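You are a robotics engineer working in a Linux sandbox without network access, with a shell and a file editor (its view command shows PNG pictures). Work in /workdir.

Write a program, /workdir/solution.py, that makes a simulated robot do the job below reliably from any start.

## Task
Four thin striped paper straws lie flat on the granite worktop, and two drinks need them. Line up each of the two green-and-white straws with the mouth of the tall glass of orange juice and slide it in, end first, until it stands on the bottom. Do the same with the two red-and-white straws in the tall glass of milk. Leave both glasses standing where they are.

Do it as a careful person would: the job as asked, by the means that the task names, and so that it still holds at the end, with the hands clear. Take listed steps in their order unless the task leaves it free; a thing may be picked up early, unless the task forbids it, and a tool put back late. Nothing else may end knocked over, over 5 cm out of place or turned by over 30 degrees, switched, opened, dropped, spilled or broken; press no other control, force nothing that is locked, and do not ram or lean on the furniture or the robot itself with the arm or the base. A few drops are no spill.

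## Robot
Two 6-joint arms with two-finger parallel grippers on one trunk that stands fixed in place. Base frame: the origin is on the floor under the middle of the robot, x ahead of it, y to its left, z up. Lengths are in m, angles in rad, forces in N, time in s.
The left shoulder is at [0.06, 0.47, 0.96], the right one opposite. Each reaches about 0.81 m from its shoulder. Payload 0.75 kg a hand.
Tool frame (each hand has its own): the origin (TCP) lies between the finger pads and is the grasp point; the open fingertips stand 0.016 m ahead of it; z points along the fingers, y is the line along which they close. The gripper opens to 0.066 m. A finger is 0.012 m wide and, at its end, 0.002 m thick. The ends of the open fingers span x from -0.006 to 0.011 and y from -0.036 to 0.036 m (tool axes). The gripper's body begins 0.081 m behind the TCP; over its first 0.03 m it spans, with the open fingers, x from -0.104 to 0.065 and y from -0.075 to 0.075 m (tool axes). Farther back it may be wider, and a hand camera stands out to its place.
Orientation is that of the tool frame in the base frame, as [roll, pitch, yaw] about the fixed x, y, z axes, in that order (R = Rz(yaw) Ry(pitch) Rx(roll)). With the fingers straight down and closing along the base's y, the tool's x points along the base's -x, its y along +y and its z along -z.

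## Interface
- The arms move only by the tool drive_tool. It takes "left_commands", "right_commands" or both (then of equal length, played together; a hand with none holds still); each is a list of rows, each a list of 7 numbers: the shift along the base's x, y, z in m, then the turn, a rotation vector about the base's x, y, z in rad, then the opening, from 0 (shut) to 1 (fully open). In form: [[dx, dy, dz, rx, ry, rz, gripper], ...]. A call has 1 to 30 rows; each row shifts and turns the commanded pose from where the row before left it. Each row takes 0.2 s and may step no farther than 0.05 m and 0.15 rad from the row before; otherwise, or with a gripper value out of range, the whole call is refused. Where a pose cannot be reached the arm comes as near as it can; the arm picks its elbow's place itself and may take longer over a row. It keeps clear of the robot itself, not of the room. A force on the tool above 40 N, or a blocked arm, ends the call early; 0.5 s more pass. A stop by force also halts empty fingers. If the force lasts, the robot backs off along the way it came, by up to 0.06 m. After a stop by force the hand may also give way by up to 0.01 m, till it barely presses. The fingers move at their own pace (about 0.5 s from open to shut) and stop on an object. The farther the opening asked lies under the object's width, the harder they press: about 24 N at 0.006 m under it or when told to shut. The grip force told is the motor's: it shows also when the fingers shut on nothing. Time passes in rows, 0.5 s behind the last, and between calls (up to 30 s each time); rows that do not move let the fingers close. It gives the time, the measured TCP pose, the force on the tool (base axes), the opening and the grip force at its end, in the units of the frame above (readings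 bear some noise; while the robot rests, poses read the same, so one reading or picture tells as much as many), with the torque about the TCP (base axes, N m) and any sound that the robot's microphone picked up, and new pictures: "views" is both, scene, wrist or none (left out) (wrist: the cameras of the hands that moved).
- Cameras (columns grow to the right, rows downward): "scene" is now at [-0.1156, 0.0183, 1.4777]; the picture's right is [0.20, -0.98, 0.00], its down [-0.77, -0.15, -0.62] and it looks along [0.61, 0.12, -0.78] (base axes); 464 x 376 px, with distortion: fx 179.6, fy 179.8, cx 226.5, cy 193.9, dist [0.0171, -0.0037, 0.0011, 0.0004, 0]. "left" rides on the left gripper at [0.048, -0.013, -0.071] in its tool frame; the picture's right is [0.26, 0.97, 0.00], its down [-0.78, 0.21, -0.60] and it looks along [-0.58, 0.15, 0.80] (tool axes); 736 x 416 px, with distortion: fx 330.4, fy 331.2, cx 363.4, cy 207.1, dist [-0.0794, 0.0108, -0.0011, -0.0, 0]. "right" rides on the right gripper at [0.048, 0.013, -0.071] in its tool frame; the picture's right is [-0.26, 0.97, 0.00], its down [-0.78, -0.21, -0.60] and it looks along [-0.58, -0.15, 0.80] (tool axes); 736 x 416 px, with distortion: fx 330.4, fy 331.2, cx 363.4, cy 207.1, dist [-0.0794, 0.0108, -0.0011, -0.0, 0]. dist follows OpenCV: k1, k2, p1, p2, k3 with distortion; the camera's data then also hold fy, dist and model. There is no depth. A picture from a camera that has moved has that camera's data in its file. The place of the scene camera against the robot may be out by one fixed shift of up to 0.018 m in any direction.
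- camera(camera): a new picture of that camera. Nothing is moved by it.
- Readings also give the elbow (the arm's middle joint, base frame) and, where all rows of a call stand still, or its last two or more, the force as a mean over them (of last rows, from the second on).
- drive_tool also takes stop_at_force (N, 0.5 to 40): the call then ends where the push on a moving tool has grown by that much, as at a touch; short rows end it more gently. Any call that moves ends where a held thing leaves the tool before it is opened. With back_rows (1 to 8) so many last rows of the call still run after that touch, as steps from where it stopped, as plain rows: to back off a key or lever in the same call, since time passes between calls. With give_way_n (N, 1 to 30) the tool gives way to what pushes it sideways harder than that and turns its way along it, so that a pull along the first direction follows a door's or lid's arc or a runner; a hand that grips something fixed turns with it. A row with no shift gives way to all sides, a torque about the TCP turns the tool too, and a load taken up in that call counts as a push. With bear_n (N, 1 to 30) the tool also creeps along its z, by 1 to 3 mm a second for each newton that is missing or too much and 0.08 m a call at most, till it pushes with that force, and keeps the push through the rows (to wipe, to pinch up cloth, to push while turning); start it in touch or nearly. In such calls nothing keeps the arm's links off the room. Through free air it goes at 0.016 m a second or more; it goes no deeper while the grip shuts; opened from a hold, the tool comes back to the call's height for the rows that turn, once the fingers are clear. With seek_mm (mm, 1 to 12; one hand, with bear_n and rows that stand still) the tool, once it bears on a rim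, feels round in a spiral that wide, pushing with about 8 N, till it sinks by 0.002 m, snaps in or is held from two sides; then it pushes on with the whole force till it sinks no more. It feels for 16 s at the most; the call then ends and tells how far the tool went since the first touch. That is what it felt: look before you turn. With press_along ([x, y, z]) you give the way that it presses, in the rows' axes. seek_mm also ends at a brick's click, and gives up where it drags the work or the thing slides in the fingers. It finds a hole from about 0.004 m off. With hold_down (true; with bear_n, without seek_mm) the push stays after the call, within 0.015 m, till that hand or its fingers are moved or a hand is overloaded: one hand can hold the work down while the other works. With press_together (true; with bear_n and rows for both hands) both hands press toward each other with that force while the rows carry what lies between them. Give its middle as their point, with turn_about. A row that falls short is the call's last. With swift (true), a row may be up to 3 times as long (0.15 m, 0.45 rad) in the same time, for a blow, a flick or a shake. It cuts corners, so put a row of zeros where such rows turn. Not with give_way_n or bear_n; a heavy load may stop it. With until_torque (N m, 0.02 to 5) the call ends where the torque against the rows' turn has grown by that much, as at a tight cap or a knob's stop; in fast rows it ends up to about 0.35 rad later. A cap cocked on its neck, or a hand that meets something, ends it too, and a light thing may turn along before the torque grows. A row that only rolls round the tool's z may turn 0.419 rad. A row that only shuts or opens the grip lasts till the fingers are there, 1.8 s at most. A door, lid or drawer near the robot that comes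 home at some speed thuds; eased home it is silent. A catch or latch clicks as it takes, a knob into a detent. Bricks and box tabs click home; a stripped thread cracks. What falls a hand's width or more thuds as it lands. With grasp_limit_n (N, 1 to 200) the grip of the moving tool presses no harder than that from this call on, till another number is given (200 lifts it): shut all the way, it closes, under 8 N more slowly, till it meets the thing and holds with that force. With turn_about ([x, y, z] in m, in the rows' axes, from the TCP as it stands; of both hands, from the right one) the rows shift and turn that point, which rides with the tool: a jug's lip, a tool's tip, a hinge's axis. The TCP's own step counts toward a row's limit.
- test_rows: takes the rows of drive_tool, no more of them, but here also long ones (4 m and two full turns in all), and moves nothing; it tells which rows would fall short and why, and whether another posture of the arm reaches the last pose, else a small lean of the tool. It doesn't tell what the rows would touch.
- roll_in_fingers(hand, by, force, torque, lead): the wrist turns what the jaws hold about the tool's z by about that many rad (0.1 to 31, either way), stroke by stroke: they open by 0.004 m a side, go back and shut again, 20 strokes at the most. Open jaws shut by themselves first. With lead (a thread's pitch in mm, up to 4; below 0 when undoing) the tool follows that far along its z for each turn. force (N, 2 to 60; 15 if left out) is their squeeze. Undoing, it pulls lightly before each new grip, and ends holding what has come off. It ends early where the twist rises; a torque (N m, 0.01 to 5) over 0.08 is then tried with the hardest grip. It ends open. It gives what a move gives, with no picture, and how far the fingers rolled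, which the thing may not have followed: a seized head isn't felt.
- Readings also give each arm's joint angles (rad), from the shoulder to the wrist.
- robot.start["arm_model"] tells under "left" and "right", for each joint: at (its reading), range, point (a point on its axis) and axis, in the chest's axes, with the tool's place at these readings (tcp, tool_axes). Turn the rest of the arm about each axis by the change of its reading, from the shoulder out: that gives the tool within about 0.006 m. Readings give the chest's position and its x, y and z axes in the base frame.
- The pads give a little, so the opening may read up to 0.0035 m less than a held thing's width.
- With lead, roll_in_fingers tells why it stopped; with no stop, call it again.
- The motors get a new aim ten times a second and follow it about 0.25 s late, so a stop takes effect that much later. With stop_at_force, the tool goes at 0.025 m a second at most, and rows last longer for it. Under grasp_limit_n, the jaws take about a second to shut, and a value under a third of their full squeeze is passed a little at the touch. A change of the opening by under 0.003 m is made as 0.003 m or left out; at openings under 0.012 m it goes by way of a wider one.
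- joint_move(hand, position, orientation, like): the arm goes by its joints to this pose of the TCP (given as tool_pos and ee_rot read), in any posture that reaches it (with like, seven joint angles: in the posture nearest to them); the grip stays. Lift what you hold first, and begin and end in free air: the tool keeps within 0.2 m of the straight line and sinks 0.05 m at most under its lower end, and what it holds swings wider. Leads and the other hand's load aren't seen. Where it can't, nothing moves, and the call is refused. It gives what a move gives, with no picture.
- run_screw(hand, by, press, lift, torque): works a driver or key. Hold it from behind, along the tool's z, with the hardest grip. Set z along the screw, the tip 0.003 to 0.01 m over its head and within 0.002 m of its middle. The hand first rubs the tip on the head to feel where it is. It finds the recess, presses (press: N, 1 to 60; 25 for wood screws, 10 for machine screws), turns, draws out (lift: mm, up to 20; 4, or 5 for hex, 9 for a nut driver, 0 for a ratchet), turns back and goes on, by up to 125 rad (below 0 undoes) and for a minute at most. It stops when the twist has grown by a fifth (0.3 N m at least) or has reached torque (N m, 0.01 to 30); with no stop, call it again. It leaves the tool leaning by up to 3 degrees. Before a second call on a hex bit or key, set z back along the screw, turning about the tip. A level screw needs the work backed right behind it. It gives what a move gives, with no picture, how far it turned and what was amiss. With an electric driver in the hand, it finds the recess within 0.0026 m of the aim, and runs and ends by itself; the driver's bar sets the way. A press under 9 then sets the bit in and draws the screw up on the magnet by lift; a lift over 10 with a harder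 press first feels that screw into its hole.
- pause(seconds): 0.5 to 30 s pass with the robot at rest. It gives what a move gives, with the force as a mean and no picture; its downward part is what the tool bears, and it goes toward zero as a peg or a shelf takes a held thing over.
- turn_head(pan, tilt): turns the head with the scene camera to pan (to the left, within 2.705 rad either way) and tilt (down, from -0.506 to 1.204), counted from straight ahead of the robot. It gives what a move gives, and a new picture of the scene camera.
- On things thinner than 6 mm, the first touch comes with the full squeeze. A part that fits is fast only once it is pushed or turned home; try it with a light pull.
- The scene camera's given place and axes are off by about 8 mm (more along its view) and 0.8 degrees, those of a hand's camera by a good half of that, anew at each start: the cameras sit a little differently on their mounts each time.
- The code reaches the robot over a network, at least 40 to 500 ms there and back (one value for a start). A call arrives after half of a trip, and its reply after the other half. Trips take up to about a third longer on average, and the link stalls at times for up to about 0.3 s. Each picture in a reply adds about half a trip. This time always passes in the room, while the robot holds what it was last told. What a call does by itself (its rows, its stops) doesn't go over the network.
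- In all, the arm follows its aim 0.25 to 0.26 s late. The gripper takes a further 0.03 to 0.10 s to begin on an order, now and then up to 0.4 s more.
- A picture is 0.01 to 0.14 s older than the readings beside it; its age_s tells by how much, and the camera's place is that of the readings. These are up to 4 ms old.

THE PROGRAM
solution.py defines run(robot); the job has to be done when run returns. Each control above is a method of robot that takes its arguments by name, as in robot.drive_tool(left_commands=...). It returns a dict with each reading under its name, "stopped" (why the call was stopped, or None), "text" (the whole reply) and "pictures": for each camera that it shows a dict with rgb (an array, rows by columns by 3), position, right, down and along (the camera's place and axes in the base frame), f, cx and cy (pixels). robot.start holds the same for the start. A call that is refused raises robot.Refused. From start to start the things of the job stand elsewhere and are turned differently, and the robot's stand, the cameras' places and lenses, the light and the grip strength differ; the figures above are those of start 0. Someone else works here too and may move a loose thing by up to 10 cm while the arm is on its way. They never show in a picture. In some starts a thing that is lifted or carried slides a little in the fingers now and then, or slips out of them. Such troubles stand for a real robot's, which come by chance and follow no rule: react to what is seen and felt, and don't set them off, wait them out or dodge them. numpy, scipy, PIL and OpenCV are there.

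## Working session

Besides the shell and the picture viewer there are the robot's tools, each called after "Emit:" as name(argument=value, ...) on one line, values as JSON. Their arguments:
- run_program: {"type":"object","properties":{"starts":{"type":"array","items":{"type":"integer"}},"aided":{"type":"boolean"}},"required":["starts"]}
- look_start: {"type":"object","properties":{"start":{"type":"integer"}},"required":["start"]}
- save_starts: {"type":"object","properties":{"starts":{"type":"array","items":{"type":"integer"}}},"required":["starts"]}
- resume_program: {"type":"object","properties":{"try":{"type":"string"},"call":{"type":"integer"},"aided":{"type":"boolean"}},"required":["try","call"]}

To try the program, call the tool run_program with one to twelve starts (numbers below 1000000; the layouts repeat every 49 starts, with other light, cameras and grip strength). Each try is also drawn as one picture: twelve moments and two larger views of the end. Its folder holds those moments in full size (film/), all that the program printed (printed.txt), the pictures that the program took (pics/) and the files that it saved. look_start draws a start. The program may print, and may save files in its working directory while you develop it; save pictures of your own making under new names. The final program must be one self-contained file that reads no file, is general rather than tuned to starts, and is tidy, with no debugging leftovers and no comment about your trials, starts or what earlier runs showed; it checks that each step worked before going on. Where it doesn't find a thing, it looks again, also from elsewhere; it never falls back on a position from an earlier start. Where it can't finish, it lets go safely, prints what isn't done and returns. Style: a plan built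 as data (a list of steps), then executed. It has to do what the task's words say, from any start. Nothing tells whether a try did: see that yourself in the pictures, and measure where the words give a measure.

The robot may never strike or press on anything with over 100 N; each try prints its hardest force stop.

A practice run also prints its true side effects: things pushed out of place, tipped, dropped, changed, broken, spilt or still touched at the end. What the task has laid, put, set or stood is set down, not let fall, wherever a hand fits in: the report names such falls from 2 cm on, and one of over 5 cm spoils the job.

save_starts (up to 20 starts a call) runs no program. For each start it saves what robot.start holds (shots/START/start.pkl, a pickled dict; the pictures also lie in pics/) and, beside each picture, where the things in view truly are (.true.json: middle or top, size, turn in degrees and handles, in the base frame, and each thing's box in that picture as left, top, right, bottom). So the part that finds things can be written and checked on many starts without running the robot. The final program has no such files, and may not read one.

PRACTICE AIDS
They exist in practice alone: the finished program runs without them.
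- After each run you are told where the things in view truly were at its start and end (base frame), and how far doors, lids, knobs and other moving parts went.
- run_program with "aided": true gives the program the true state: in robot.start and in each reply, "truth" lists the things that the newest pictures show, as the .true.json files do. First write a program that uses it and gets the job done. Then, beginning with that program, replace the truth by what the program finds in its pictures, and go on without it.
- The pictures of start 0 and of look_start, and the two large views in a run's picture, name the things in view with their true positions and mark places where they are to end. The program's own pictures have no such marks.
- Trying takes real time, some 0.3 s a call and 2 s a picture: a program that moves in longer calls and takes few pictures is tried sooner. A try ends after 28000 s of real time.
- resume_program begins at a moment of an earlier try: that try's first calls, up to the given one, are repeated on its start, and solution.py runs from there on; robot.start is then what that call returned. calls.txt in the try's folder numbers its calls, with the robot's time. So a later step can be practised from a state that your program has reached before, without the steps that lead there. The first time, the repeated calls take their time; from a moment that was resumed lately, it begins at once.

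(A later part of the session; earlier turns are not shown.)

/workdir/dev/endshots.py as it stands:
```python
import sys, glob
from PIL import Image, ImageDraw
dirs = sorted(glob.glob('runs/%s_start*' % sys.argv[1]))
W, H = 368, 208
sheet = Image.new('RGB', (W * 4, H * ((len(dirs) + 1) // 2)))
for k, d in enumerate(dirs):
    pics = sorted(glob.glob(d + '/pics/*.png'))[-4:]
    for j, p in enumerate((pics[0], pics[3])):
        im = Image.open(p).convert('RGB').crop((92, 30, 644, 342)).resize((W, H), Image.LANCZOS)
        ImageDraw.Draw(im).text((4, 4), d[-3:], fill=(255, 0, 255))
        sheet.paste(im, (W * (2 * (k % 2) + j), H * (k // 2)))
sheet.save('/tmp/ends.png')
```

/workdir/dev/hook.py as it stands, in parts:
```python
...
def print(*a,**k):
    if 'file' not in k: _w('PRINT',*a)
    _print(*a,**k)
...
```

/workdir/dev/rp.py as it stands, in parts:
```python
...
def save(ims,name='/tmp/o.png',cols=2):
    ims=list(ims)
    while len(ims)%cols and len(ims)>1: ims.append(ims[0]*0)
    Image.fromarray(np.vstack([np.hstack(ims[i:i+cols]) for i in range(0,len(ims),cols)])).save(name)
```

View /tmp/a.png

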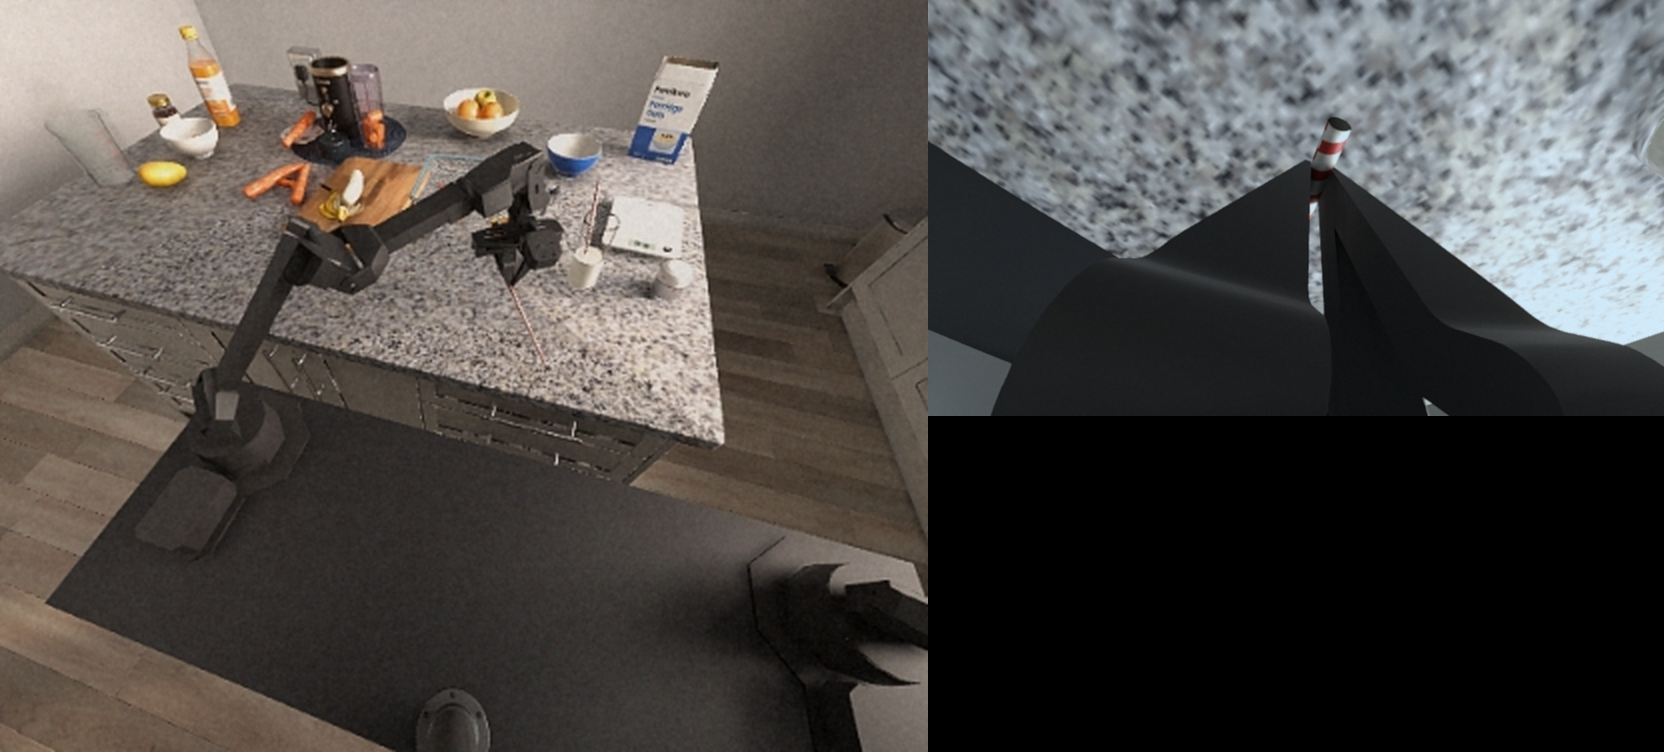

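Emit:
run_program(starts=[448,449,450,451,452,453,454,455,456,457,458,459])

```text
start 448: the program ran to its end; ended at 490 s after 317 calls; force stops 1, the hardest at 40 N; side effects: none; picture: runs/054_start448/film.png
truly, at the start (base frame, m): paper straw middle [0.429, 0.18, 0.903], turned -178.0 degrees; glass top [0.588, 0.021, 0.914], turned -62.0 degrees; paper straw middle [0.358, 0.103, 0.903], turned 13.0 degrees; paper straw middle [0.387, -0.214, 0.903], turned -43.0 degrees; glass top [0.651, -0.082, 0.914], turned 148.0 degrees; paper straw middle [0.633, -0.241, 0.903], turned 81.0 degrees; tall glass middle [0.588, 0.021, 0.975], turned -62.0 degrees; top island storage unit drawer middle [0.502, -0.22, 0.78], slid to 0.0 (shut 0.0, open 0.475); tall glass middle [0.651, -0.082, 0.975], turned 148.0 degrees; dial middle [0.61, -0.43, 0.948], turned to 0.0 degrees (shut 0.0, open 355.0); kitchen timer middle [0.61, -0.43, 0.917], turned -80.0 degrees
truly, at the end (base frame, m): paper straw middle [0.579, 0.008, 1.009], turned -90.0 degrees; glass top [0.588, 0.021, 0.914], turned -62.0 degrees; paper straw middle [0.605, 0.02, 1.011], turned -179.0 degrees; paper straw middle [0.66, -0.069, 1.01], turned -127.0 degrees; glass top [0.651, -0.082, 0.914], turned 148.0 degrees; paper straw middle [0.638, -0.091, 1.01], turned -1.0 degrees
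truly, parts that move: top island storage unit drawer slides from 0 (shut) to 475 (open) mm: 0 at the start, 0 to 0 on the way, 0 at the end; dial turns from 0 (shut) to 355 (open) degrees: 0 at the start, 0 to 0 on the way, 0 at the end; kitchen scale tare button slides from 0 (shut) to 2 (open) mm: -0 at the start, -0 to -0 on the way, -0 at the end; right island crockery cupboard door turns from 0 (shut) to 108 (open) degrees: 0 at the start, 0 to 0 on the way, 0 at the end; peeler swivel turns from -30 (shut) to 30 (open) degrees: 18.7 at the start, 18.7 to 18.7 on the way, 18.7 at the end; second island storage unit drawer slides from 0 (shut) to 475 (open) mm: 0 at the start, 0 to 0 on the way, 0 at the end
stand red straw 2 in the milk: the right arm stopped: stopped in row 5 (right hand): the force on the tool passed its limit at 40 N (the readings are from after the stop); the commanded pose is now the measured one

start 449: the program ran to its end; ended at 494 s after 347 calls; force stops 0; side effects: none; picture: runs/054_start449/film.png
truly, at the start (base frame, m): paper straw middle [0.508, 0.178, 0.903], turned -98.0 degrees; glass top [0.619, 0.117, 0.914], turned -104.0 degrees; paper straw middle [0.402, 0.104, 0.903], turned -122.0 degrees; paper straw middle [0.537, -0.185, 0.903], turned 67.0 degrees; glass top [0.513, -0.029, 0.914], turned 175.0 degrees; paper straw middle [0.633, -0.127, 0.903], turned -76.0 degrees; tall glass middle [0.513, -0.029, 0.975], turned 175.0 degrees; tall glass middle [0.619, 0.117, 0.975], turned -104.0 degrees; top island storage unit drawer middle [0.502, -0.12, 0.78], slid to 0.0 (shut 0.0, open 0.475); dial middle [0.61, -0.33, 0.948], turned to 0.0 degrees (shut 0.0, open 355.0)
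truly, at the end (base frame, m): paper straw middle [0.608, 0.107, 1.009], turned 66.0 degrees; glass top [0.619, 0.117, 0.914], turned -104.0 degrees; paper straw middle [0.634, 0.112, 1.01], turned -14.0 degrees; paper straw middle [0.529, -0.025, 1.011], turned -174.0 degrees; glass top [0.513, -0.029, 0.914], turned 176.0 degrees; paper straw middle [0.497, -0.024, 1.01], turned 125.0 degrees
truly, parts that move: top island storage unit drawer slides from 0 (shut) to 475 (open) mm: 0 at the start, 0 to 0 on the way, 0 at the end; dial turns from 0 (shut) to 355 (open) degrees: 0 at the start, 0 to 0 on the way, 0 at the end; kitchen scale tare button slides from 0 (shut) to 2 (open) mm: -0 at the start, -0 to -0 on the way, -0 at the end; second island storage unit drawer slides from 0 (shut) to 475 (open) mm: 0 at the start, 0 to 0 on the way, 0 at the end; peeler swivel turns from -30 (shut) to 30 (open) degrees: 18.7 at the start, 18.7 to 18.7 on the way, 18.7 at the end; third island storage unit drawer slides from 0 (shut) to 475 (open) mm: 0 at the start, 0 to 0 on the way, 0 at the end

start 450: the program ran to its end; ended at 378 s after 270 calls; force stops 0; side effects: none; picture: runs/054_start450/film.png
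truly, at the start (base frame, m): paper straw middle [0.378, 0.261, 0.903], turned 109.0 degrees; glass top [0.483, 0.075, 0.914], turned -151.0 degrees; paper straw middle [0.534, 0.209, 0.903], turned -130.0 degrees; paper straw middle [0.379, -0.032, 0.903], turned -162.0 degrees; glass top [0.591, 0.013, 0.914], turned 97.0 degrees; paper straw middle [0.529, -0.193, 0.903], turned -89.0 degrees; tall glass middle [0.483, 0.075, 0.975], turned -151.0 degrees; tall glass middle [0.591, 0.013, 0.975], turned 97.0 degrees; top island storage unit drawer middle [0.502, -0.07, 0.78], slid to 0.0 (shut 0.0, open 0.475); dial middle [0.61, -0.28, 0.948], turned to 0.0 degrees (shut 0.0, open 355.0); kitchen timer middle [0.61, -0.28, 0.917], turned -80.0 degrees
truly, at the end (base frame, m): paper straw middle [0.499, 0.074, 1.011], turned 170.0 degrees; glass top [0.483, 0.075, 0.914], turned -151.0 degrees; paper straw middle [0.465, 0.079, 1.011], turned -49.0 degrees; paper straw middle [0.6, 0.027, 1.011], turned 59.0 degrees; glass top [0.591, 0.013, 0.914], turned 97.0 degrees; paper straw middle [0.578, 0.004, 1.01], turned 176.0 degrees
truly, parts that move: top island storage unit drawer slides from 0 (shut) to 475 (open) mm: 0 at the start, 0 to 0 on the way, 0 at the end; dial turns from 0 (shut) to 355 (open) degrees: 0 at the start, 0 to 0 on the way, 0 at the end; kitchen scale tare button slides from 0 (shut) to 2 (open) mm: -0 at the start, -0 to -0 on the way, -0 at the end; peeler swivel turns from -30 (shut) to 30 (open) degrees: 18.7 at the start, 18.7 to 18.7 on the way, 18.7 at the end; second island storage unit drawer slides from 0 (shut) to 475 (open) mm: 0 at the start, 0 to 0 on the way, 0 at the end

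start 451: the program ran to its end; ended at 452 s after 336 calls; force stops 0; side effects: none; picture: runs/054_start451/film.png
truly, at the start (base frame, m): paper straw middle [0.535, 0.266, 0.903], turned 1.0 degrees; paper straw middle [0.378, 0.126, 0.903], turned -140.0 degrees; paper straw middle [0.33, -0.077, 0.903], turned -155.0 degrees; glass top [0.54, 0.016, 0.914], turned 39.0 degrees; paper straw middle [0.534, -0.247, 0.903], turned -93.0 degrees; tall glass middle [0.54, 0.016, 0.975], turned 39.0 degrees; top island storage unit drawer middle [0.502, -0.12, 0.78], slid to 0.0 (shut 0.0, open 0.475); tall glass middle [0.651, 0.038, 0.975], turned -95.0 degrees; dial middle [0.61, -0.33, 0.948], turned to 0.0 degrees (shut 0.0, open 355.0); top island utensil unit drawer middle [0.503, 0.98, 0.78], slid to 0.0 (shut 0.0, open 0.475); kitchen timer middle [0.61, -0.33, 0.917], turned -80.0 degrees
truly, at the end (base frame, m): paper straw middle [0.635, 0.04, 1.01], turned -148.0 degrees; glass top [0.651, 0.038, 0.914], turned -95.0 degrees; paper straw middle [0.664, 0.027, 1.011], turned -43.0 degrees; paper straw middle [0.549, 0.031, 1.011], turned 63.0 degrees; glass top [0.54, 0.016, 0.914], turned 39.0 degrees; paper straw middle [0.543, 0.001, 1.009], turned 138.0 degrees
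truly, parts that move: top island storage unit drawer slides from 0 (shut) to 475 (open) mm: 0 at the start, 0 to 0 on the way, 0 at the end; dial turns from 0 (shut) to 355 (open) degrees: 0 at the start, 0 to 0 on the way, 0 at the end; top island utensil unit drawer slides from 0 (shut) to 475 (open) mm: 0 at the start, 0 to 0 on the way, 0 at the end; kitchen scale tare button slides from 0 (shut) to 2 (open) mm: -0 at the start, -0 to -0 on the way, -0 at the end; second island storage unit drawer slides from 0 (shut) to 475 (open) mm: 0 at the start, 0 to 0 on the way, 0 at the end; peeler swivel turns from -30 (shut) to 30 (open) degrees: 18.7 at the start, 18.7 to 18.7 on the way, 18.7 at the end; third island storage unit drawer slides from 0 (shut) to 475 (open) mm: 0 at the start, 0 to 0 on the way, 0 at the end

start 452: the program ran to its end; ended at 374 s after 265 calls; force stops 0; side effects: none; picture: runs/054_start452/film.png
truly, at the start (base frame, m): paper straw middle [0.471, 0.262, 0.903], turned -89.0 degrees; glass top [0.577, 0.122, 0.914], turned -121.0 degrees; paper straw middle [0.415, 0.145, 0.903], turned -76.0 degrees; paper straw middle [0.417, -0.062, 0.903], turned 109.0 degrees; glass top [0.627, -0.125, 0.914], turned 179.0 degrees; paper straw middle [0.585, -0.227, 0.903], turned -22.0 degrees; tall glass middle [0.577, 0.122, 0.975], turned -121.0 degrees; tall glass middle [0.627, -0.125, 0.975], turned 179.0 degrees; top island storage unit drawer middle [0.502, -0.17, 0.78], slid to 0.0 (shut 0.0, open 0.475)
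truly, at the end (base frame, m): paper straw middle [0.57, 0.138, 1.011], turned -35.0 degrees; glass top [0.577, 0.122, 0.914], turned -121.0 degrees; paper straw middle [0.586, 0.108, 1.011], turned 130.0 degrees; paper straw middle [0.643, -0.119, 1.011], turned -167.0 degrees; glass top [0.627, -0.125, 0.914], turned 179.0 degrees; paper straw middle [0.616, -0.135, 1.009], turned 79.0 degrees
truly, parts that move: top island storage unit drawer slides from 0 (shut) to 475 (open) mm: 0 at the start, 0 to 0 on the way, 0 at the end; dial turns from 0 (shut) to 355 (open) degrees: 0 at the start, 0 to 0 on the way, 0 at the end; kitchen scale tare button slides from 0 (shut) to 2 (open) mm: -0 at the start, -0 to -0 on the way, -0 at the end; peeler swivel turns from -30 (shut) to 30 (open) degrees: 18.7 at the start, 18.7 to 18.7 on the way, 18.7 at the end; second island storage unit drawer slides from 0 (shut) to 475 (open) mm: 0 at the start, 0 to 0 on the way, 0 at the end; third island storage unit drawer slides from 0 (shut) to 475 (open) mm: 0 at the start, 0 to 0 on the way, 0 at the end

start 453: the program ran to its end; ended at 396 s after 293 calls; force stops 0; side effects: none; picture: runs/054_start453/film.png
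truly, at the start (base frame, m): paper straw middle [0.619, 0.166, 0.903], turned -162.0 degrees; glass top [0.666, 0.078, 0.914], turned 156.0 degrees; paper straw middle [0.386, 0.122, 0.903], turned 110.0 degrees; paper straw middle [0.42, -0.05, 0.903], turned -174.0 degrees; glass top [0.495, 0.029, 0.914], turned 176.0 degrees; paper straw middle [0.45, -0.181, 0.903], turned 25.0 degrees; tall glass middle [0.495, 0.029, 0.975], turned 176.0 degrees; top island storage unit drawer middle [0.552, -0.12, 0.78], slid to 0.0 (shut 0.0, open 0.475); tall glass middle [0.666, 0.078, 0.975], turned 156.0 degrees
truly, at the end (base frame, m): paper straw middle [0.65, 0.082, 1.01], turned -157.0 degrees; glass top [0.666, 0.078, 0.914], turned 156.0 degrees; paper straw middle [0.679, 0.067, 1.011], turned -33.0 degrees; paper straw middle [0.5, 0.045, 1.011], turned 64.0 degrees; glass top [0.495, 0.029, 0.914], turned 176.0 degrees; paper straw middle [0.48, 0.029, 1.01], turned -21.0 degrees
truly, parts that move: top island storage unit drawer slides from 0 (shut) to 475 (open) mm: 0 at the start, 0 to 0 on the way, 0 at the end; dial turns from 0 (shut) to 355 (open) degrees: 0 at the start, 0 to 0 on the way, 0 at the end; kitchen scale tare button slides from 0 (shut) to 2 (open) mm: -0 at the start, -0 to -0 on the way, -0 at the end; right island crockery cupboard door turns from 0 (shut) to 108 (open) degrees: 0 at the start, 0 to 0 on the way, 0 at the end; peeler swivel turns from -30 (shut) to 30 (open) degrees: 18.7 at the start, 18.7 to 18.7 on the way, 18.7 at the end; second island storage unit drawer slides from 0 (shut) to 475 (open) mm: 0 at the start, 0 to 0 on the way, 0 at the end

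start 454: the program ran to its end; ended at 408 s after 303 calls; force stops 0; side effects: none; picture: runs/054_start454/film.png
truly, at the start (base frame, m): paper straw middle [0.5, 0.25, 0.903], turned -90.0 degrees; glass top [0.556, 0.076, 0.914], turned -18.0 degrees; paper straw middle [0.383, 0.287, 0.903], turned -130.0 degrees; paper straw middle [0.373, -0.053, 0.903], turned -73.0 degrees; glass top [0.598, -0.079, 0.914], turned 0.0 degrees; paper straw middle [0.57, -0.183, 0.903], turned 17.0 degrees; tall glass middle [0.556, 0.076, 0.975], turned -18.0 degrees; tall glass middle [0.598, -0.079, 0.975], turned 0.0 degrees; top island storage unit drawer middle [0.502, -0.12, 0.78], slid to 0.0 (shut 0.0, open 0.475); dial middle [0.61, -0.33, 0.948], turned to 0.0 degrees (shut 0.0, open 355.0)
truly, at the end (base frame, m): paper straw middle [0.545, 0.067, 1.01], turned -119.0 degrees; glass top [0.556, 0.076, 0.914], turned -18.0 degrees; paper straw middle [0.57, 0.069, 1.011], turned -18.0 degrees; paper straw middle [0.607, -0.064, 1.011], turned 54.0 degrees; glass top [0.598, -0.079, 0.914], turned 0.0 degrees; paper straw middle [0.587, -0.095, 1.011], turned 19.0 degrees
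truly, parts that move: top island storage unit drawer slides from 0 (shut) to 475 (open) mm: 0 at the start, 0 to 0 on the way, 0 at the end; dial turns from 0 (shut) to 355 (open) degrees: 0 at the start, 0 to 0 on the way, 0 at the end; kitchen scale tare button slides from 0 (shut) to 2 (open) mm: -0 at the start, -0 to -0 on the way, -0 at the end; right island crockery cupboard door turns from 0 (shut) to 108 (open) degrees: 0 at the start, 0 to 0 on the way, 0 at the end; peeler swivel turns from -30 (shut) to 30 (open) degrees: 18.7 at the start, 18.7 to 18.7 on the way, 18.7 at the end; second island storage unit drawer slides from 0 (shut) to 475 (open) mm: 0 at the start, 0 to 0 on the way, 0 at the end; third island storage unit drawer slides from 0 (shut) to 475 (open) mm: 0 at the start, 0 to 0 on the way, 0 at the end

start 455: the program ran to its end; ended at 467 s after 256 calls; force stops 0; side effects: none; picture: runs/054_start455/film.png
truly, at the start (base frame, m): paper straw middle [0.369, 0.269, 0.903], turned 81.0 degrees; glass top [0.514, 0.152, 0.914], turned -109.0 degrees; paper straw middle [0.343, 0.105, 0.903], turned -9.0 degrees; paper straw middle [0.363, -0.033, 0.903], turned -26.0 degrees; glass top [0.571, -0.007, 0.914], turned 76.0 degrees; paper straw middle [0.463, -0.251, 0.903], turned -85.0 degrees; tall glass middle [0.514, 0.152, 0.975], turned -109.0 degrees; tall glass middle [0.571, -0.007, 0.975], turned 76.0 degrees; top island storage unit drawer middle [0.502, -0.12, 0.78], slid to 0.0 (shut 0.0, open 0.475); dial middle [0.61, -0.33, 0.948], turned to 0.0 degrees (shut 0.0, open 355.0); kitchen timer middle [0.61, -0.33, 0.917], turned -80.0 degrees
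truly, at the end (base frame, m): paper straw middle [0.501, 0.142, 1.01], turned 59.0 degrees; glass top [0.514, 0.152, 0.914], turned -109.0 degrees; paper straw middle [0.528, 0.143, 1.011], turned 166.0 degrees; paper straw middle [0.586, -0.014, 1.011], turned 163.0 degrees; glass top [0.571, -0.007, 0.914], turned 76.0 degrees; paper straw middle [0.56, -0.016, 1.009], turned 66.0 degrees
truly, parts that move: top island storage unit drawer slides from 0 (shut) to 475 (open) mm: 0 at the start, 0 to 0 on the way, 0 at the end; dial turns from 0 (shut) to 355 (open) degrees: 0 at the start, 0 to 0 on the way, 0 at the end; kitchen scale tare button slides from 0 (shut) to 2 (open) mm: -0 at the start, -0 to -0 on the way, -0 at the end; second island storage unit drawer slides from 0 (shut) to 475 (open) mm: 0 at the start, 0 to 0 on the way, 0 at the end; right island crockery cupboard door turns from 0 (shut) to 108 (open) degrees: 0 at the start, 0 to 0 on the way, 0 at the end; peeler swivel turns from -30 (shut) to 30 (open) degrees: 18.7 at the start, 18.7 to 18.7 on the way, 18.7 at the end; third island storage unit drawer slides from 0 (shut) to 475 (open) mm: 0 at the start, 0 to 0 on the way, 0 at the end

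start 456: the program ran to its end; ended at 517 s after 370 calls; force stops 0; side effects: none; picture: runs/054_start456/film.png
truly, at the start (base frame, m): paper straw middle [0.566, 0.113, 0.903], turned -8.0 degrees; glass top [0.485, -0.009, 0.914], turned 16.0 degrees; paper straw middle [0.347, 0.211, 0.903], turned -88.0 degrees; paper straw middle [0.344, -0.083, 0.903], turned 152.0 degrees; glass top [0.664, -0.133, 0.914], turned 168.0 degrees; paper straw middle [0.556, -0.251, 0.903], turned 7.0 degrees; tall glass middle [0.485, -0.009, 0.975], turned 16.0 degrees; top island storage unit drawer middle [0.502, -0.17, 0.78], slid to 0.0 (shut 0.0, open 0.475); top island utensil unit drawer middle [0.502, 0.93, 0.78], slid to 0.0 (shut 0.0, open 0.475); tall glass middle [0.664, -0.133, 0.975], turned 168.0 degrees; mango middle [0.679, 0.952, 0.926], turned -21.0 degrees; carrot middle [0.769, 0.666, 0.914], turned 164.0 degrees
truly, at the end (base frame, m): paper straw middle [0.474, 0.002, 1.009], turned -83.0 degrees; glass top [0.485, -0.009, 0.914], turned 16.0 degrees; paper straw middle [0.5, -0.016, 1.011], turned -22.0 degrees; paper straw middle [0.673, -0.118, 1.011], turned 50.0 degrees; glass top [0.664, -0.133, 0.914], turned 168.0 degrees; paper straw middle [0.652, -0.146, 1.011], turned 23.0 degrees
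truly, parts that move: top island storage unit drawer slides from 0 (shut) to 475 (open) mm: 0 at the start, 0 to 0 on the way, 0 at the end; top island utensil unit drawer slides from 0 (shut) to 475 (open) mm: 0 at the start, 0 to 0 on the way, 0 at the end; dial turns from 0 (shut) to 355 (open) degrees: 0 at the start, 0 to 0 on the way, 0 at the end; kitchen scale tare button slides from 0 (shut) to 2 (open) mm: -0 at the start, -0 to -0 on the way, -0 at the end; right island crockery cupboard door turns from 0 (shut) to 108 (open) degrees: 0 at the start, 0 to 0 on the way, 0 at the end; peeler swivel turns from -30 (shut) to 30 (open) degrees: 18.7 at the start, 18.7 to 18.7 on the way, 18.7 at the end; second island storage unit drawer slides from 0 (shut) to 475 (open) mm: 0 at the start, 0 to 0 on the way, 0 at the end; third island storage unit drawer slides from 0 (shut) to 475 (open) mm: 0 at the start, 0 to 0 on the way, 0 at the end

start 457: the program ran to its end; ended at 493 s after 328 calls; force stops 0; side effects: none; picture: runs/054_start457/film.png
truly, at the start (base frame, m): paper straw middle [0.431, 0.321, 0.903], turned -70.0 degrees; glass top [0.574, 0.208, 0.914], turned 53.0 degrees; paper straw middle [0.328, 0.253, 0.903], turned -90.0 degrees; paper straw middle [0.348, -0.186, 0.903], turned 175.0 degrees; glass top [0.625, -0.025, 0.914], turned -139.0 degrees; paper straw middle [0.429, -0.263, 0.903], turned -3.0 degrees; tall glass middle [0.574, 0.208, 0.975], turned 53.0 degrees; tall glass middle [0.625, -0.025, 0.975], turned -139.0 degrees; top island storage unit drawer middle [0.502, -0.12, 0.78], slid to 0.0 (shut 0.0, open 0.475); dial middle [0.61, -0.33, 0.948], turned to 0.0 degrees (shut 0.0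, open 355.0)
truly, at the end (base frame, m): paper straw middle [0.555, 0.209, 1.011], turned -148.0 degrees; glass top [0.574, 0.208, 0.914], turned 53.0 degrees; paper straw middle [0.634, -0.011, 1.011], turned -120.0 degrees; glass top [0.625, -0.025, 0.914], turned -139.0 degrees; paper straw middle [0.612, -0.034, 1.01], turned 70.0 degrees
truly, parts that move: top island storage unit drawer slides from 0 (shut) to 475 (open) mm: 0 at the start, 0 to 0 on the way, 0 at the end; dial turns from 0 (shut) to 355 (open) degrees: 0 at the start, 0 to 0 on the way, 0 at the end; kitchen scale tare button slides from 0 (shut) to 2 (open) mm: -0 at the start, -0 to -0 on the way, -0 at the end; right island crockery cupboard door turns from 0 (shut) to 108 (open) degrees: 0 at the start, 0 to 0 on the way, 0 at the end; second island storage unit drawer slides from 0 (shut) to 475 (open) mm: 0 at the start, 0 to 0 on the way, 0 at the end; peeler swivel turns from -30 (shut) to 30 (open) degrees: 18.7 at the start, 18.7 to 18.7 on the way, 18.7 at the end; third island storage unit drawer slides from 0 (shut) to 475 (open) mm: 0 at the start, 0 to 0 on the way, 0 at the end

start 458: the program ran to its end; ended at 413 s after 292 calls; force stops 0; side effects: none; picture: runs/054_start458/film.png
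truly, at the start (base frame, m): paper straw middle [0.469, 0.192, 0.903], turned -92.0 degrees; glass top [0.562, 0.135, 0.914], turned 65.0 degrees; paper straw middle [0.417, 0.289, 0.903], turned -103.0 degrees; paper straw middle [0.381, 0.001, 0.903], turned 100.0 degrees; glass top [0.474, -0.077, 0.914], turned 43.0 degrees; paper straw middle [0.51, -0.307, 0.903], turned -82.0 degrees; tall glass middle [0.474, -0.077, 0.975], turned 43.0 degrees; top island storage unit drawer middle [0.502, -0.12, 0.78], slid to 0.0 (shut 0.0, open 0.475); tall glass middle [0.562, 0.135, 0.975], turned 65.0 degrees; dial middle [0.61, -0.33, 0.948], turned to 0.0 degrees (shut 0.0, open 355.0); top island utensil unit drawer middle [0.502, 0.98, 0.78], slid to 0.0 (shut 0.0, open 0.475); kitchen timer middle [0.61, -0.33, 0.917], turned -80.0 degrees
truly, at the end (base frame, m): paper straw middle [0.547, 0.142, 1.01], turned -170.0 degrees; glass top [0.562, 0.135, 0.914], turned 65.0 degrees; paper straw middle [0.573, 0.123, 1.011], turned -43.0 degrees; paper straw middle [0.487, -0.088, 1.011], turned -30.0 degrees; glass top [0.474, -0.077, 0.914], turned 43.0 degrees; paper straw middle [0.46, -0.082, 1.01], turned 40.0 degrees
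truly, parts that move: top island storage unit drawer slides from 0 (shut) to 475 (open) mm: 0 at the start, 0 to 0 on the way, 0 at the end; dial turns from 0 (shut) to 355 (open) degrees: 0 at the start, 0 to 0 on the way, 0 at the end; top island utensil unit drawer slides from 0 (shut) to 475 (open) mm: 0 at the start, 0 to 0 on the way, 0 at the end; kitchen scale tare button slides from 0 (shut) to 2 (open) mm: -0 at the start, -0 to -0 on the way, -0 at the end; peeler swivel turns from -30 (shut) to 30 (open) degrees: 18.7 at the start, 18.7 to 18.7 on the way, 18.7 at the end; second island storage unit drawer slides from 0 (shut) to 475 (open) mm: 0 at the start, 0 to 0 on the way, 0 at the end; third island storage unit drawer slides from 0 (shut) to 475 (open) mm: 0 at the start, 0 to 0 on the way, 0 at the end

start 459: the program ran to its end; ended at 387 s after 271 calls; force stops 0; side effects: none; picture: runs/054_start459/film.png
truly, at the start (base frame, m): paper straw middle [0.524, 0.205, 0.903], turned -61.0 degrees; glass top [0.421, 0.019, 0.914], turned -91.0 degrees; paper straw middle [0.396, 0.308, 0.903], turned -107.0 degrees; paper straw middle [0.339, -0.129, 0.903], turned -96.0 degrees; glass top [0.524, -0.025, 0.914], turned 115.0 degrees; paper straw middle [0.385, -0.142, 0.903], turned -86.0 degrees; tall glass middle [0.421, 0.019, 0.975], turned -91.0 degrees; tall glass middle [0.524, -0.025, 0.975], turned 115.0 degrees; top island storage unit drawer middle [0.502, -0.12, 0.78], slid to 0.0 (shut 0.0, open 0.475); dial middle [0.61, -0.33, 0.948], turned to 0.0 degrees (shut 0.0, open 355.0); kitchen timer middle [0.61, -0.33, 0.917], turned -80.0 degrees
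truly, at the end (base frame, m): paper straw middle [0.427, 0.004, 1.01], turned 112.0 degrees; glass top [0.421, 0.019, 0.914], turned -91.0 degrees; paper straw middle [0.424, 0.034, 1.01], turned 41.0 degrees; paper straw middle [0.513, -0.037, 1.01], turned -90.0 degrees; glass top [0.524, -0.025, 0.914], turned 115.0 degrees; paper straw middle [0.538, -0.014, 1.011], turned 41.0 degrees
truly, parts that move: top island storage unit drawer slides from 0 (shut) to 475 (open) mm: 0 at the start, 0 to 0 on the way, 0 at the end; dial turns from 0 (shut) to 355 (open) degrees: 0 at the start, 0 to 0 on the way, 0 at the end; kitchen scale tare button slides from 0 (shut) to 2 (open) mm: -0 at the start, -0 to -0 on the way, -0 at the end; right island crockery cupboard door turns from 0 (shut) to 108 (open) degrees: 0 at the start, 0 to 0 on the way, 0 at the end; second island storage unit drawer slides from 0 (shut) to 475 (open) mm: 0 at the start, 0 to 0 on the way, 0 at the end; peeler swivel turns from -30 (shut) to 30 (open) degrees: 18.7 at the start, 18.7 to 18.7 on the way, 18.7 at the end
```

Emit:
run_program(starts=[460])

```text
start 460: the program ran to its end; ended at 382 s after 280 calls; force stops 0; side effects: none; picture: runs/055_start460/film.png
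truly, at the start (base frame, m): paper straw middle [0.486, 0.193, 0.903], turned -125.0 degrees; glass top [0.61, 0.153, 0.914], turned 42.0 degrees; paper straw middle [0.319, 0.178, 0.903], turned -114.0 degrees; paper straw middle [0.337, -0.109, 0.903], turned 165.0 degrees; glass top [0.585, -0.08, 0.914], turned -155.0 degrees; paper straw middle [0.449, -0.23, 0.903], turned -9.0 degrees; tall glass middle [0.585, -0.08, 0.975], turned -155.0 degrees; tall glass middle [0.61, 0.153, 0.975], turned 42.0 degrees; top island storage unit drawer middle [0.502, -0.12, 0.78], slid to 0.0 (shut 0.0, open 0.475); dial middle [0.61, -0.33, 0.948], turned to 0.0 degrees (shut 0.0, open 355.0)
truly, at the end (base frame, m): paper straw middle [0.626, 0.15, 1.011], turned 0.0 degrees; glass top [0.61, 0.153, 0.914], turned 42.0 degrees; paper straw middle [0.599, 0.163, 1.009], turned 96.0 degrees; paper straw middle [0.571, -0.09, 1.01], turned 4.0 degrees; glass top [0.585, -0.08, 0.914], turned -155.0 degrees; paper straw middle [0.593, -0.065, 1.011], turned 54.0 degrees
truly, parts that move: top island storage unit drawer slides from 0 (shut) to 475 (open) mm: 0 at the start, 0 to 0 on the way, 0 at the end; dial turns from 0 (shut) to 355 (open) degrees: 0 at the start, 0 to 0 on the way, 0 at the end; kitchen scale tare button slides from 0 (shut) to 2 (open) mm: -0 at the start, -0 to -0 on the way, -0 at the end; peeler swivel turns from -30 (shut) to 30 (open) degrees: 18.7 at the start, 18.7 to 18.7 on the way, 18.7 at the end; second island storage unit drawer slides from 0 (shut) to 475 (open) mm: 0 at the start, 0 to 0 on the way, 0 at the end; right island crockery cupboard door turns from 0 (shut) to 108 (open) degrees: 0 at the start, 0 to 0 on the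 way, 0 at the end
```

```bash
cd /workdir && python3 dev/endshots.py 054 && python3 - <<'E'
from PIL import Image
import glob
s=Image.new('RGB',(1472,1248))
ps=sorted(glob.glob('runs/054_start457/pics/*.png'))[-4:]+[sorted(glob.glob('runs/055_start460/pics/*.png'))[i] for i in (-4,-1)]
for k,p in enumerate(ps): s.paste(Image.open(p).convert('RGB'),(736*(k%2),416*(k//2)))
s.save('/tmp/a.png')
E
grep joint_move runs/054_start448/calls.txt | paste - - - -; cat runs/054_start457/printed.txt runs/055_start460/printed.txt
```

```text
1 1.0 s joint_move	3 5.8 s joint_move	233 359.0 s joint_move	257 396.3 s joint_move
```

View /tmp/a.png

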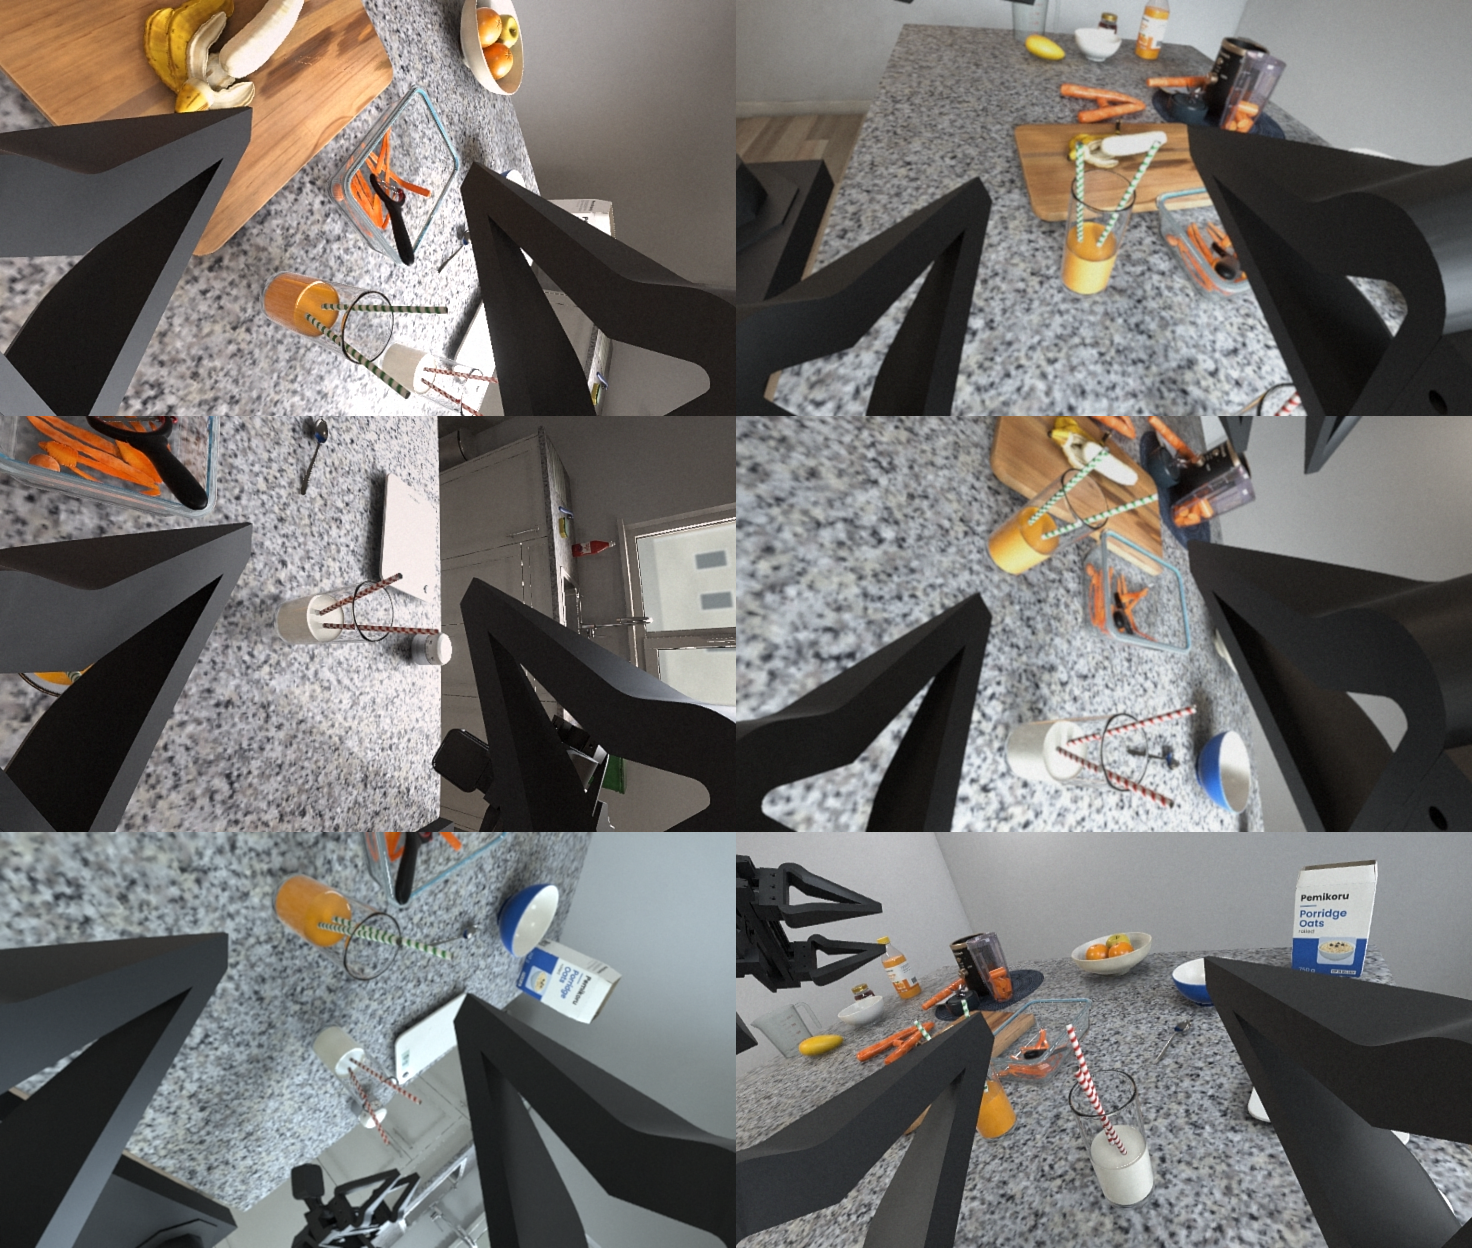

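View /tmp/ends.png

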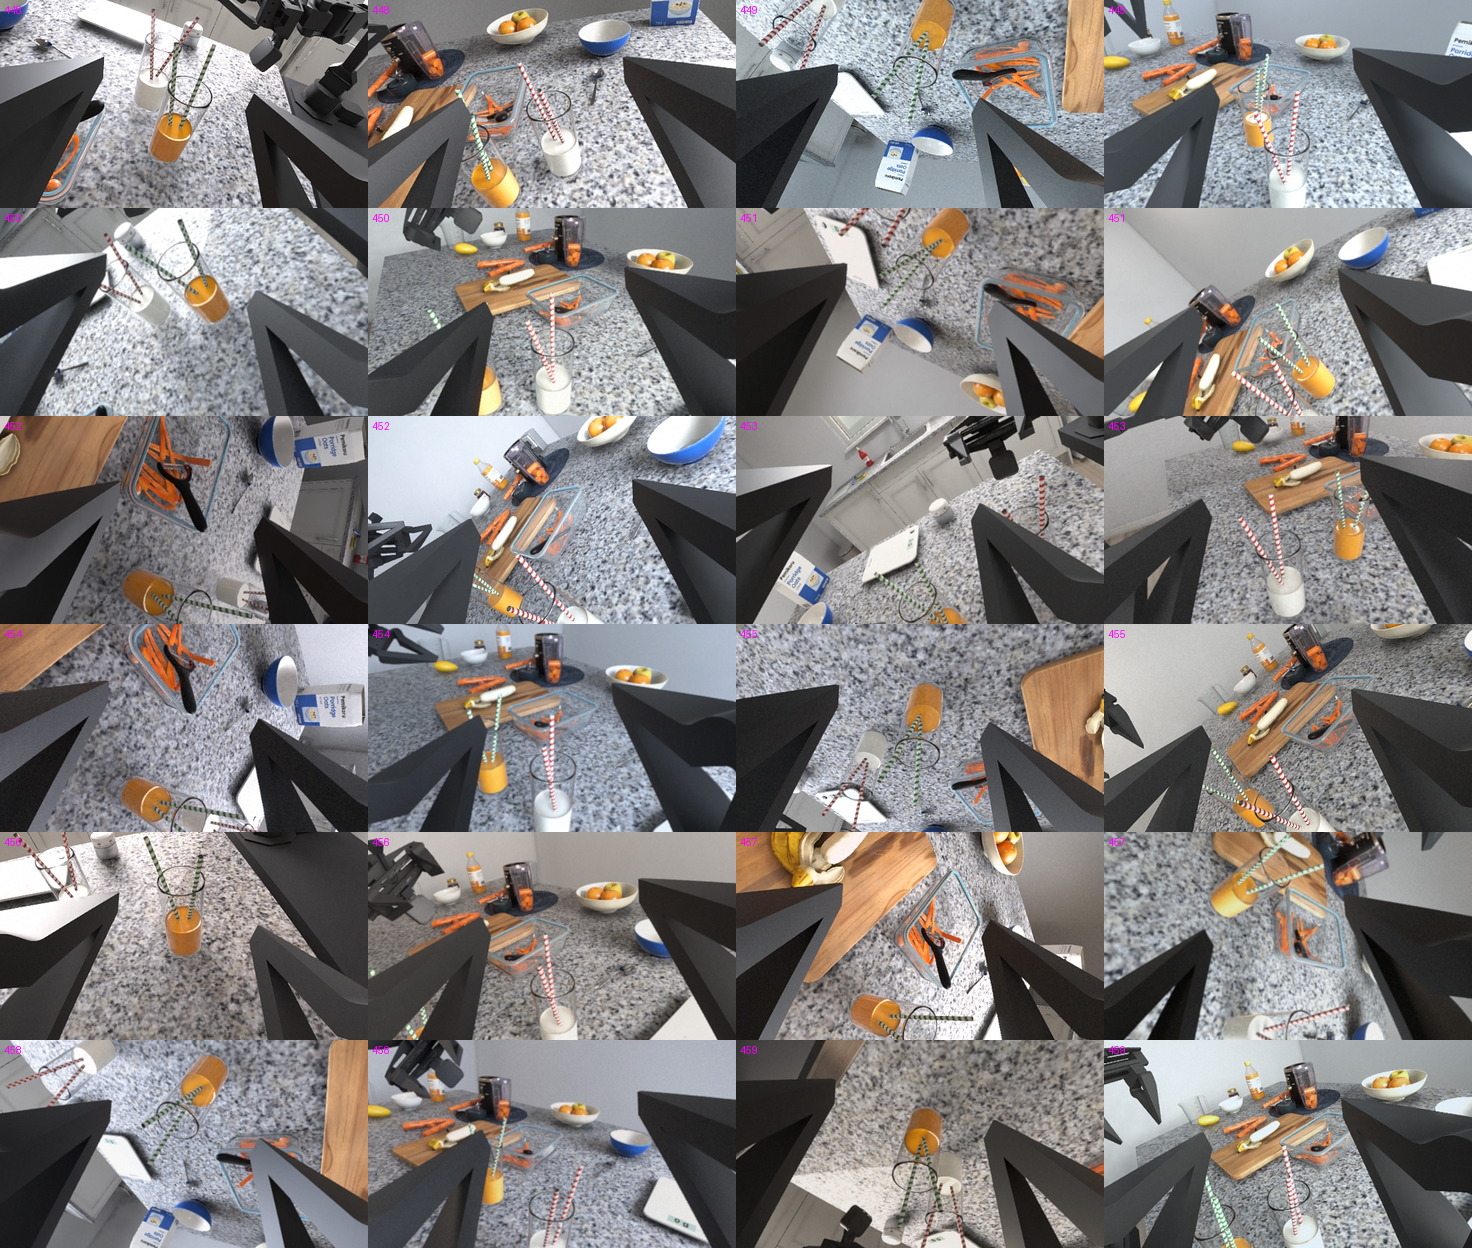

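```bash
cd /workdir && sed -n 205,262p runs/054_start448/calls.txt | paste - - - - ; cat > solution.py <<'E'
def run(robot):
    print(robot.start["text"])
    for camera in ("scene", "left", "right"):
        robot.camera(camera=camera)
E
```

```text
205 315.1 s camera	206 315.8 s camera	207 317.9 s drive_tool	208 319.3 s drive_tool
209 320.5 s drive_tool	210 320.8 s camera	211 321.5 s camera	212 327.7 s drive_tool
213 331.9 s drive_tool	214 337.4 s drive_tool	215 338.5 s drive_tool	216 338.8 s camera
217 340.5 s drive_tool	218 340.8 s camera	219 342.6 s drive_tool	220 343.7 s drive_tool
221 344.9 s drive_tool	222 345.9 s drive_tool	223 346.9 s drive_tool	224 348.0 s drive_tool
225 349.2 s drive_tool	226 350.3 s drive_tool	227 351.5 s drive_tool	228 352.4 s drive_tool
229 353.6 s drive_tool	230 355.3 s drive_tool	231 356.6 s drive_tool	232 357.9 s drive_tool
233 359.0 s joint_move	234 363.8 s drive_tool	235 369.9 s drive_tool	236 370.9 s drive_tool
237 371.2 s camera	238 372.8 s drive_tool	239 373.1 s camera	240 374.6 s drive_tool
241 375.6 s drive_tool	242 376.8 s drive_tool	243 378.0 s drive_tool	244 379.0 s drive_tool
245 380.0 s drive_tool	246 381.0 s drive_tool	247 382.0 s drive_tool	248 383.0 s drive_tool
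249 384.2 s drive_tool	250 385.2 s drive_tool	251 386.2 s drive_tool	252 387.2 s drive_tool
253 388.4 s drive_tool	254 392.2 s drive_tool	255 393.8 s drive_tool	256 395.1 s drive_tool
257 396.3 s joint_move	258 398.3 s drive_tool	259 398.6 s camera	260 402.4 s drive_tool
261 408.4 s drive_tool	262 409.6 s drive_tool		
```

Emit:
resume_program(try="054_start448", call=232)

```text
start 448: the program ran to its end; ended at 359 s after 3 calls; force stops 1, the hardest at 40 N; side effects: none; picture: runs/056_start448/film.png
truly, at the start (base frame, m): paper straw middle [0.429, 0.18, 0.903], turned -178.0 degrees; glass top [0.588, 0.021, 0.914], turned -62.0 degrees; paper straw middle [0.358, 0.103, 0.903], turned 13.0 degrees; paper straw middle [0.387, -0.214, 0.903], turned -43.0 degrees; glass top [0.651, -0.082, 0.914], turned 148.0 degrees; paper straw middle [0.633, -0.241, 0.903], turned 81.0 degrees; tall glass middle [0.588, 0.021, 0.975], turned -62.0 degrees; top island storage unit drawer middle [0.502, -0.22, 0.78], slid to 0.0 (shut 0.0, open 0.475); tall glass middle [0.651, -0.082, 0.975], turned 148.0 degrees; dial middle [0.61, -0.43, 0.948], turned to 0.0 degrees (shut 0.0, open 355.0); kitchen timer middle [0.61, -0.43, 0.917], turned -80.0 degrees
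truly, at the end (base frame, m): paper straw middle [0.579, 0.008, 1.009], turned -90.0 degrees; glass top [0.588, 0.021, 0.914], turned -62.0 degrees; paper straw middle [0.605, 0.02, 1.011], turned -179.0 degrees; paper straw middle [0.66, -0.069, 1.01], turned -127.0 degrees; glass top [0.651, -0.082, 0.914], turned 148.0 degrees; paper straw middle [0.631, -0.241, 0.903], turned 79.0 degrees; dial middle [0.61, -0.43, 0.948], turned to 0.0 degrees (shut 0.0, open 355.0); kitchen timer middle [0.61, -0.43, 0.917], turned -80.0 degrees; kitchen scale middle [0.82, -0.38, 0.909], turned -94.0 degrees; tall glass middle [0.651, -0.082, 0.975], turned 148.0 degrees; top island storage unit drawer middle [0.502, -0.22, 0.78], slid to 0.0 (shut 0.0, open 0.475); tall glass middle [0.588, 0.021, 0.975], turned -62.0 degrees; teaspoon middle [0.88, -0.14, 0.907], turned -10.0 degrees; second island storage unit drawer middle [0.502, -0.22, 0.636], slid to 0.0 (shut 0.0, open 0.475); vegetable peeler middle [0.757, 0.06, 0.943], turned -150.0 degrees
truly, parts that move: top island storage unit drawer slides from 0 (shut) to 475 (open) mm: 0 at the start, 0 to 0 on the way, 0 at the end; dial turns from 0 (shut) to 355 (open) degrees: 0 at the start, 0 to 0 on the way, 0 at the end; kitchen scale tare button slides from 0 (shut) to 2 (open) mm: -0 at the start, -0 to -0 on the way, -0 at the end; right island crockery cupboard door turns from 0 (shut) to 108 (open) degrees: 0 at the start, 0 to 0 on the way, 0 at the end; second island storage unit drawer slides from 0 (shut) to 475 (open) mm: 0 at the start, 0 to 0 on the way, 0 at the end
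t: 357.9
left_tool_pos: [0.2301, 0.5026, 1.1965]
left_ee_rot: [3.135, 0.028, 3.141]
left_contact_force: [-0.6, -1.4, -2.3]
left_wrist_torque: [0.07, 0.01, 0.08]
left_opening: 0.0661
left_grasp_force: 0.0
left_joint angles: [-0.187, -0.511, 0.0, 1.576, -0.002, 2.047, -0.187]
left_elbow: [-0.0328, 0.452, 1.2509]
right_tool_pos: [0.6176, -0.3177, 0.9934]
right_ee_rot: [-2.959, -0.045, -1.642]
right_contact_force: [-31.6, -10.9, -10.2]
right_wrist_torque: [0.19, -0.29, 0.04]
right_opening: 0.0262
right_grasp_force: 0.0
right_joint angles: [0.305, 0.775, 0.0, 0.606, -0.11, 1.606, -1.213]
right_elbow: [0.3011, -0.394, 1.1331]
right joints allow a turn about the tool's z of: [4.189, -1.745]
chest position: [0.0001, -0.0, 0.9599]
chest axes: [[1.0, 0.0, 0.0], [0.0, 1.0, 0.0], [0.0, 0.0, 1.0]]
head pan, tilt: [-0.082, 0.838]
stops so far: 1, the hardest at 40 N
```

```bash
cd /workdir && cp dev/final_v3.py solution.py && md5sum solution.py && ls runs | tail -2
```

```text
9c44579890ae770c3e00e4dec1eb7f5b  solution.py
055_start460
056_start448
```

```bash
cd /workdir && cat > solution.py <<'E'
def run(robot):
    print(robot.start["text"])
    for camera in ("scene", "left", "right"):
        robot.camera(camera=camera)
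E
```

```text
(no output)
```

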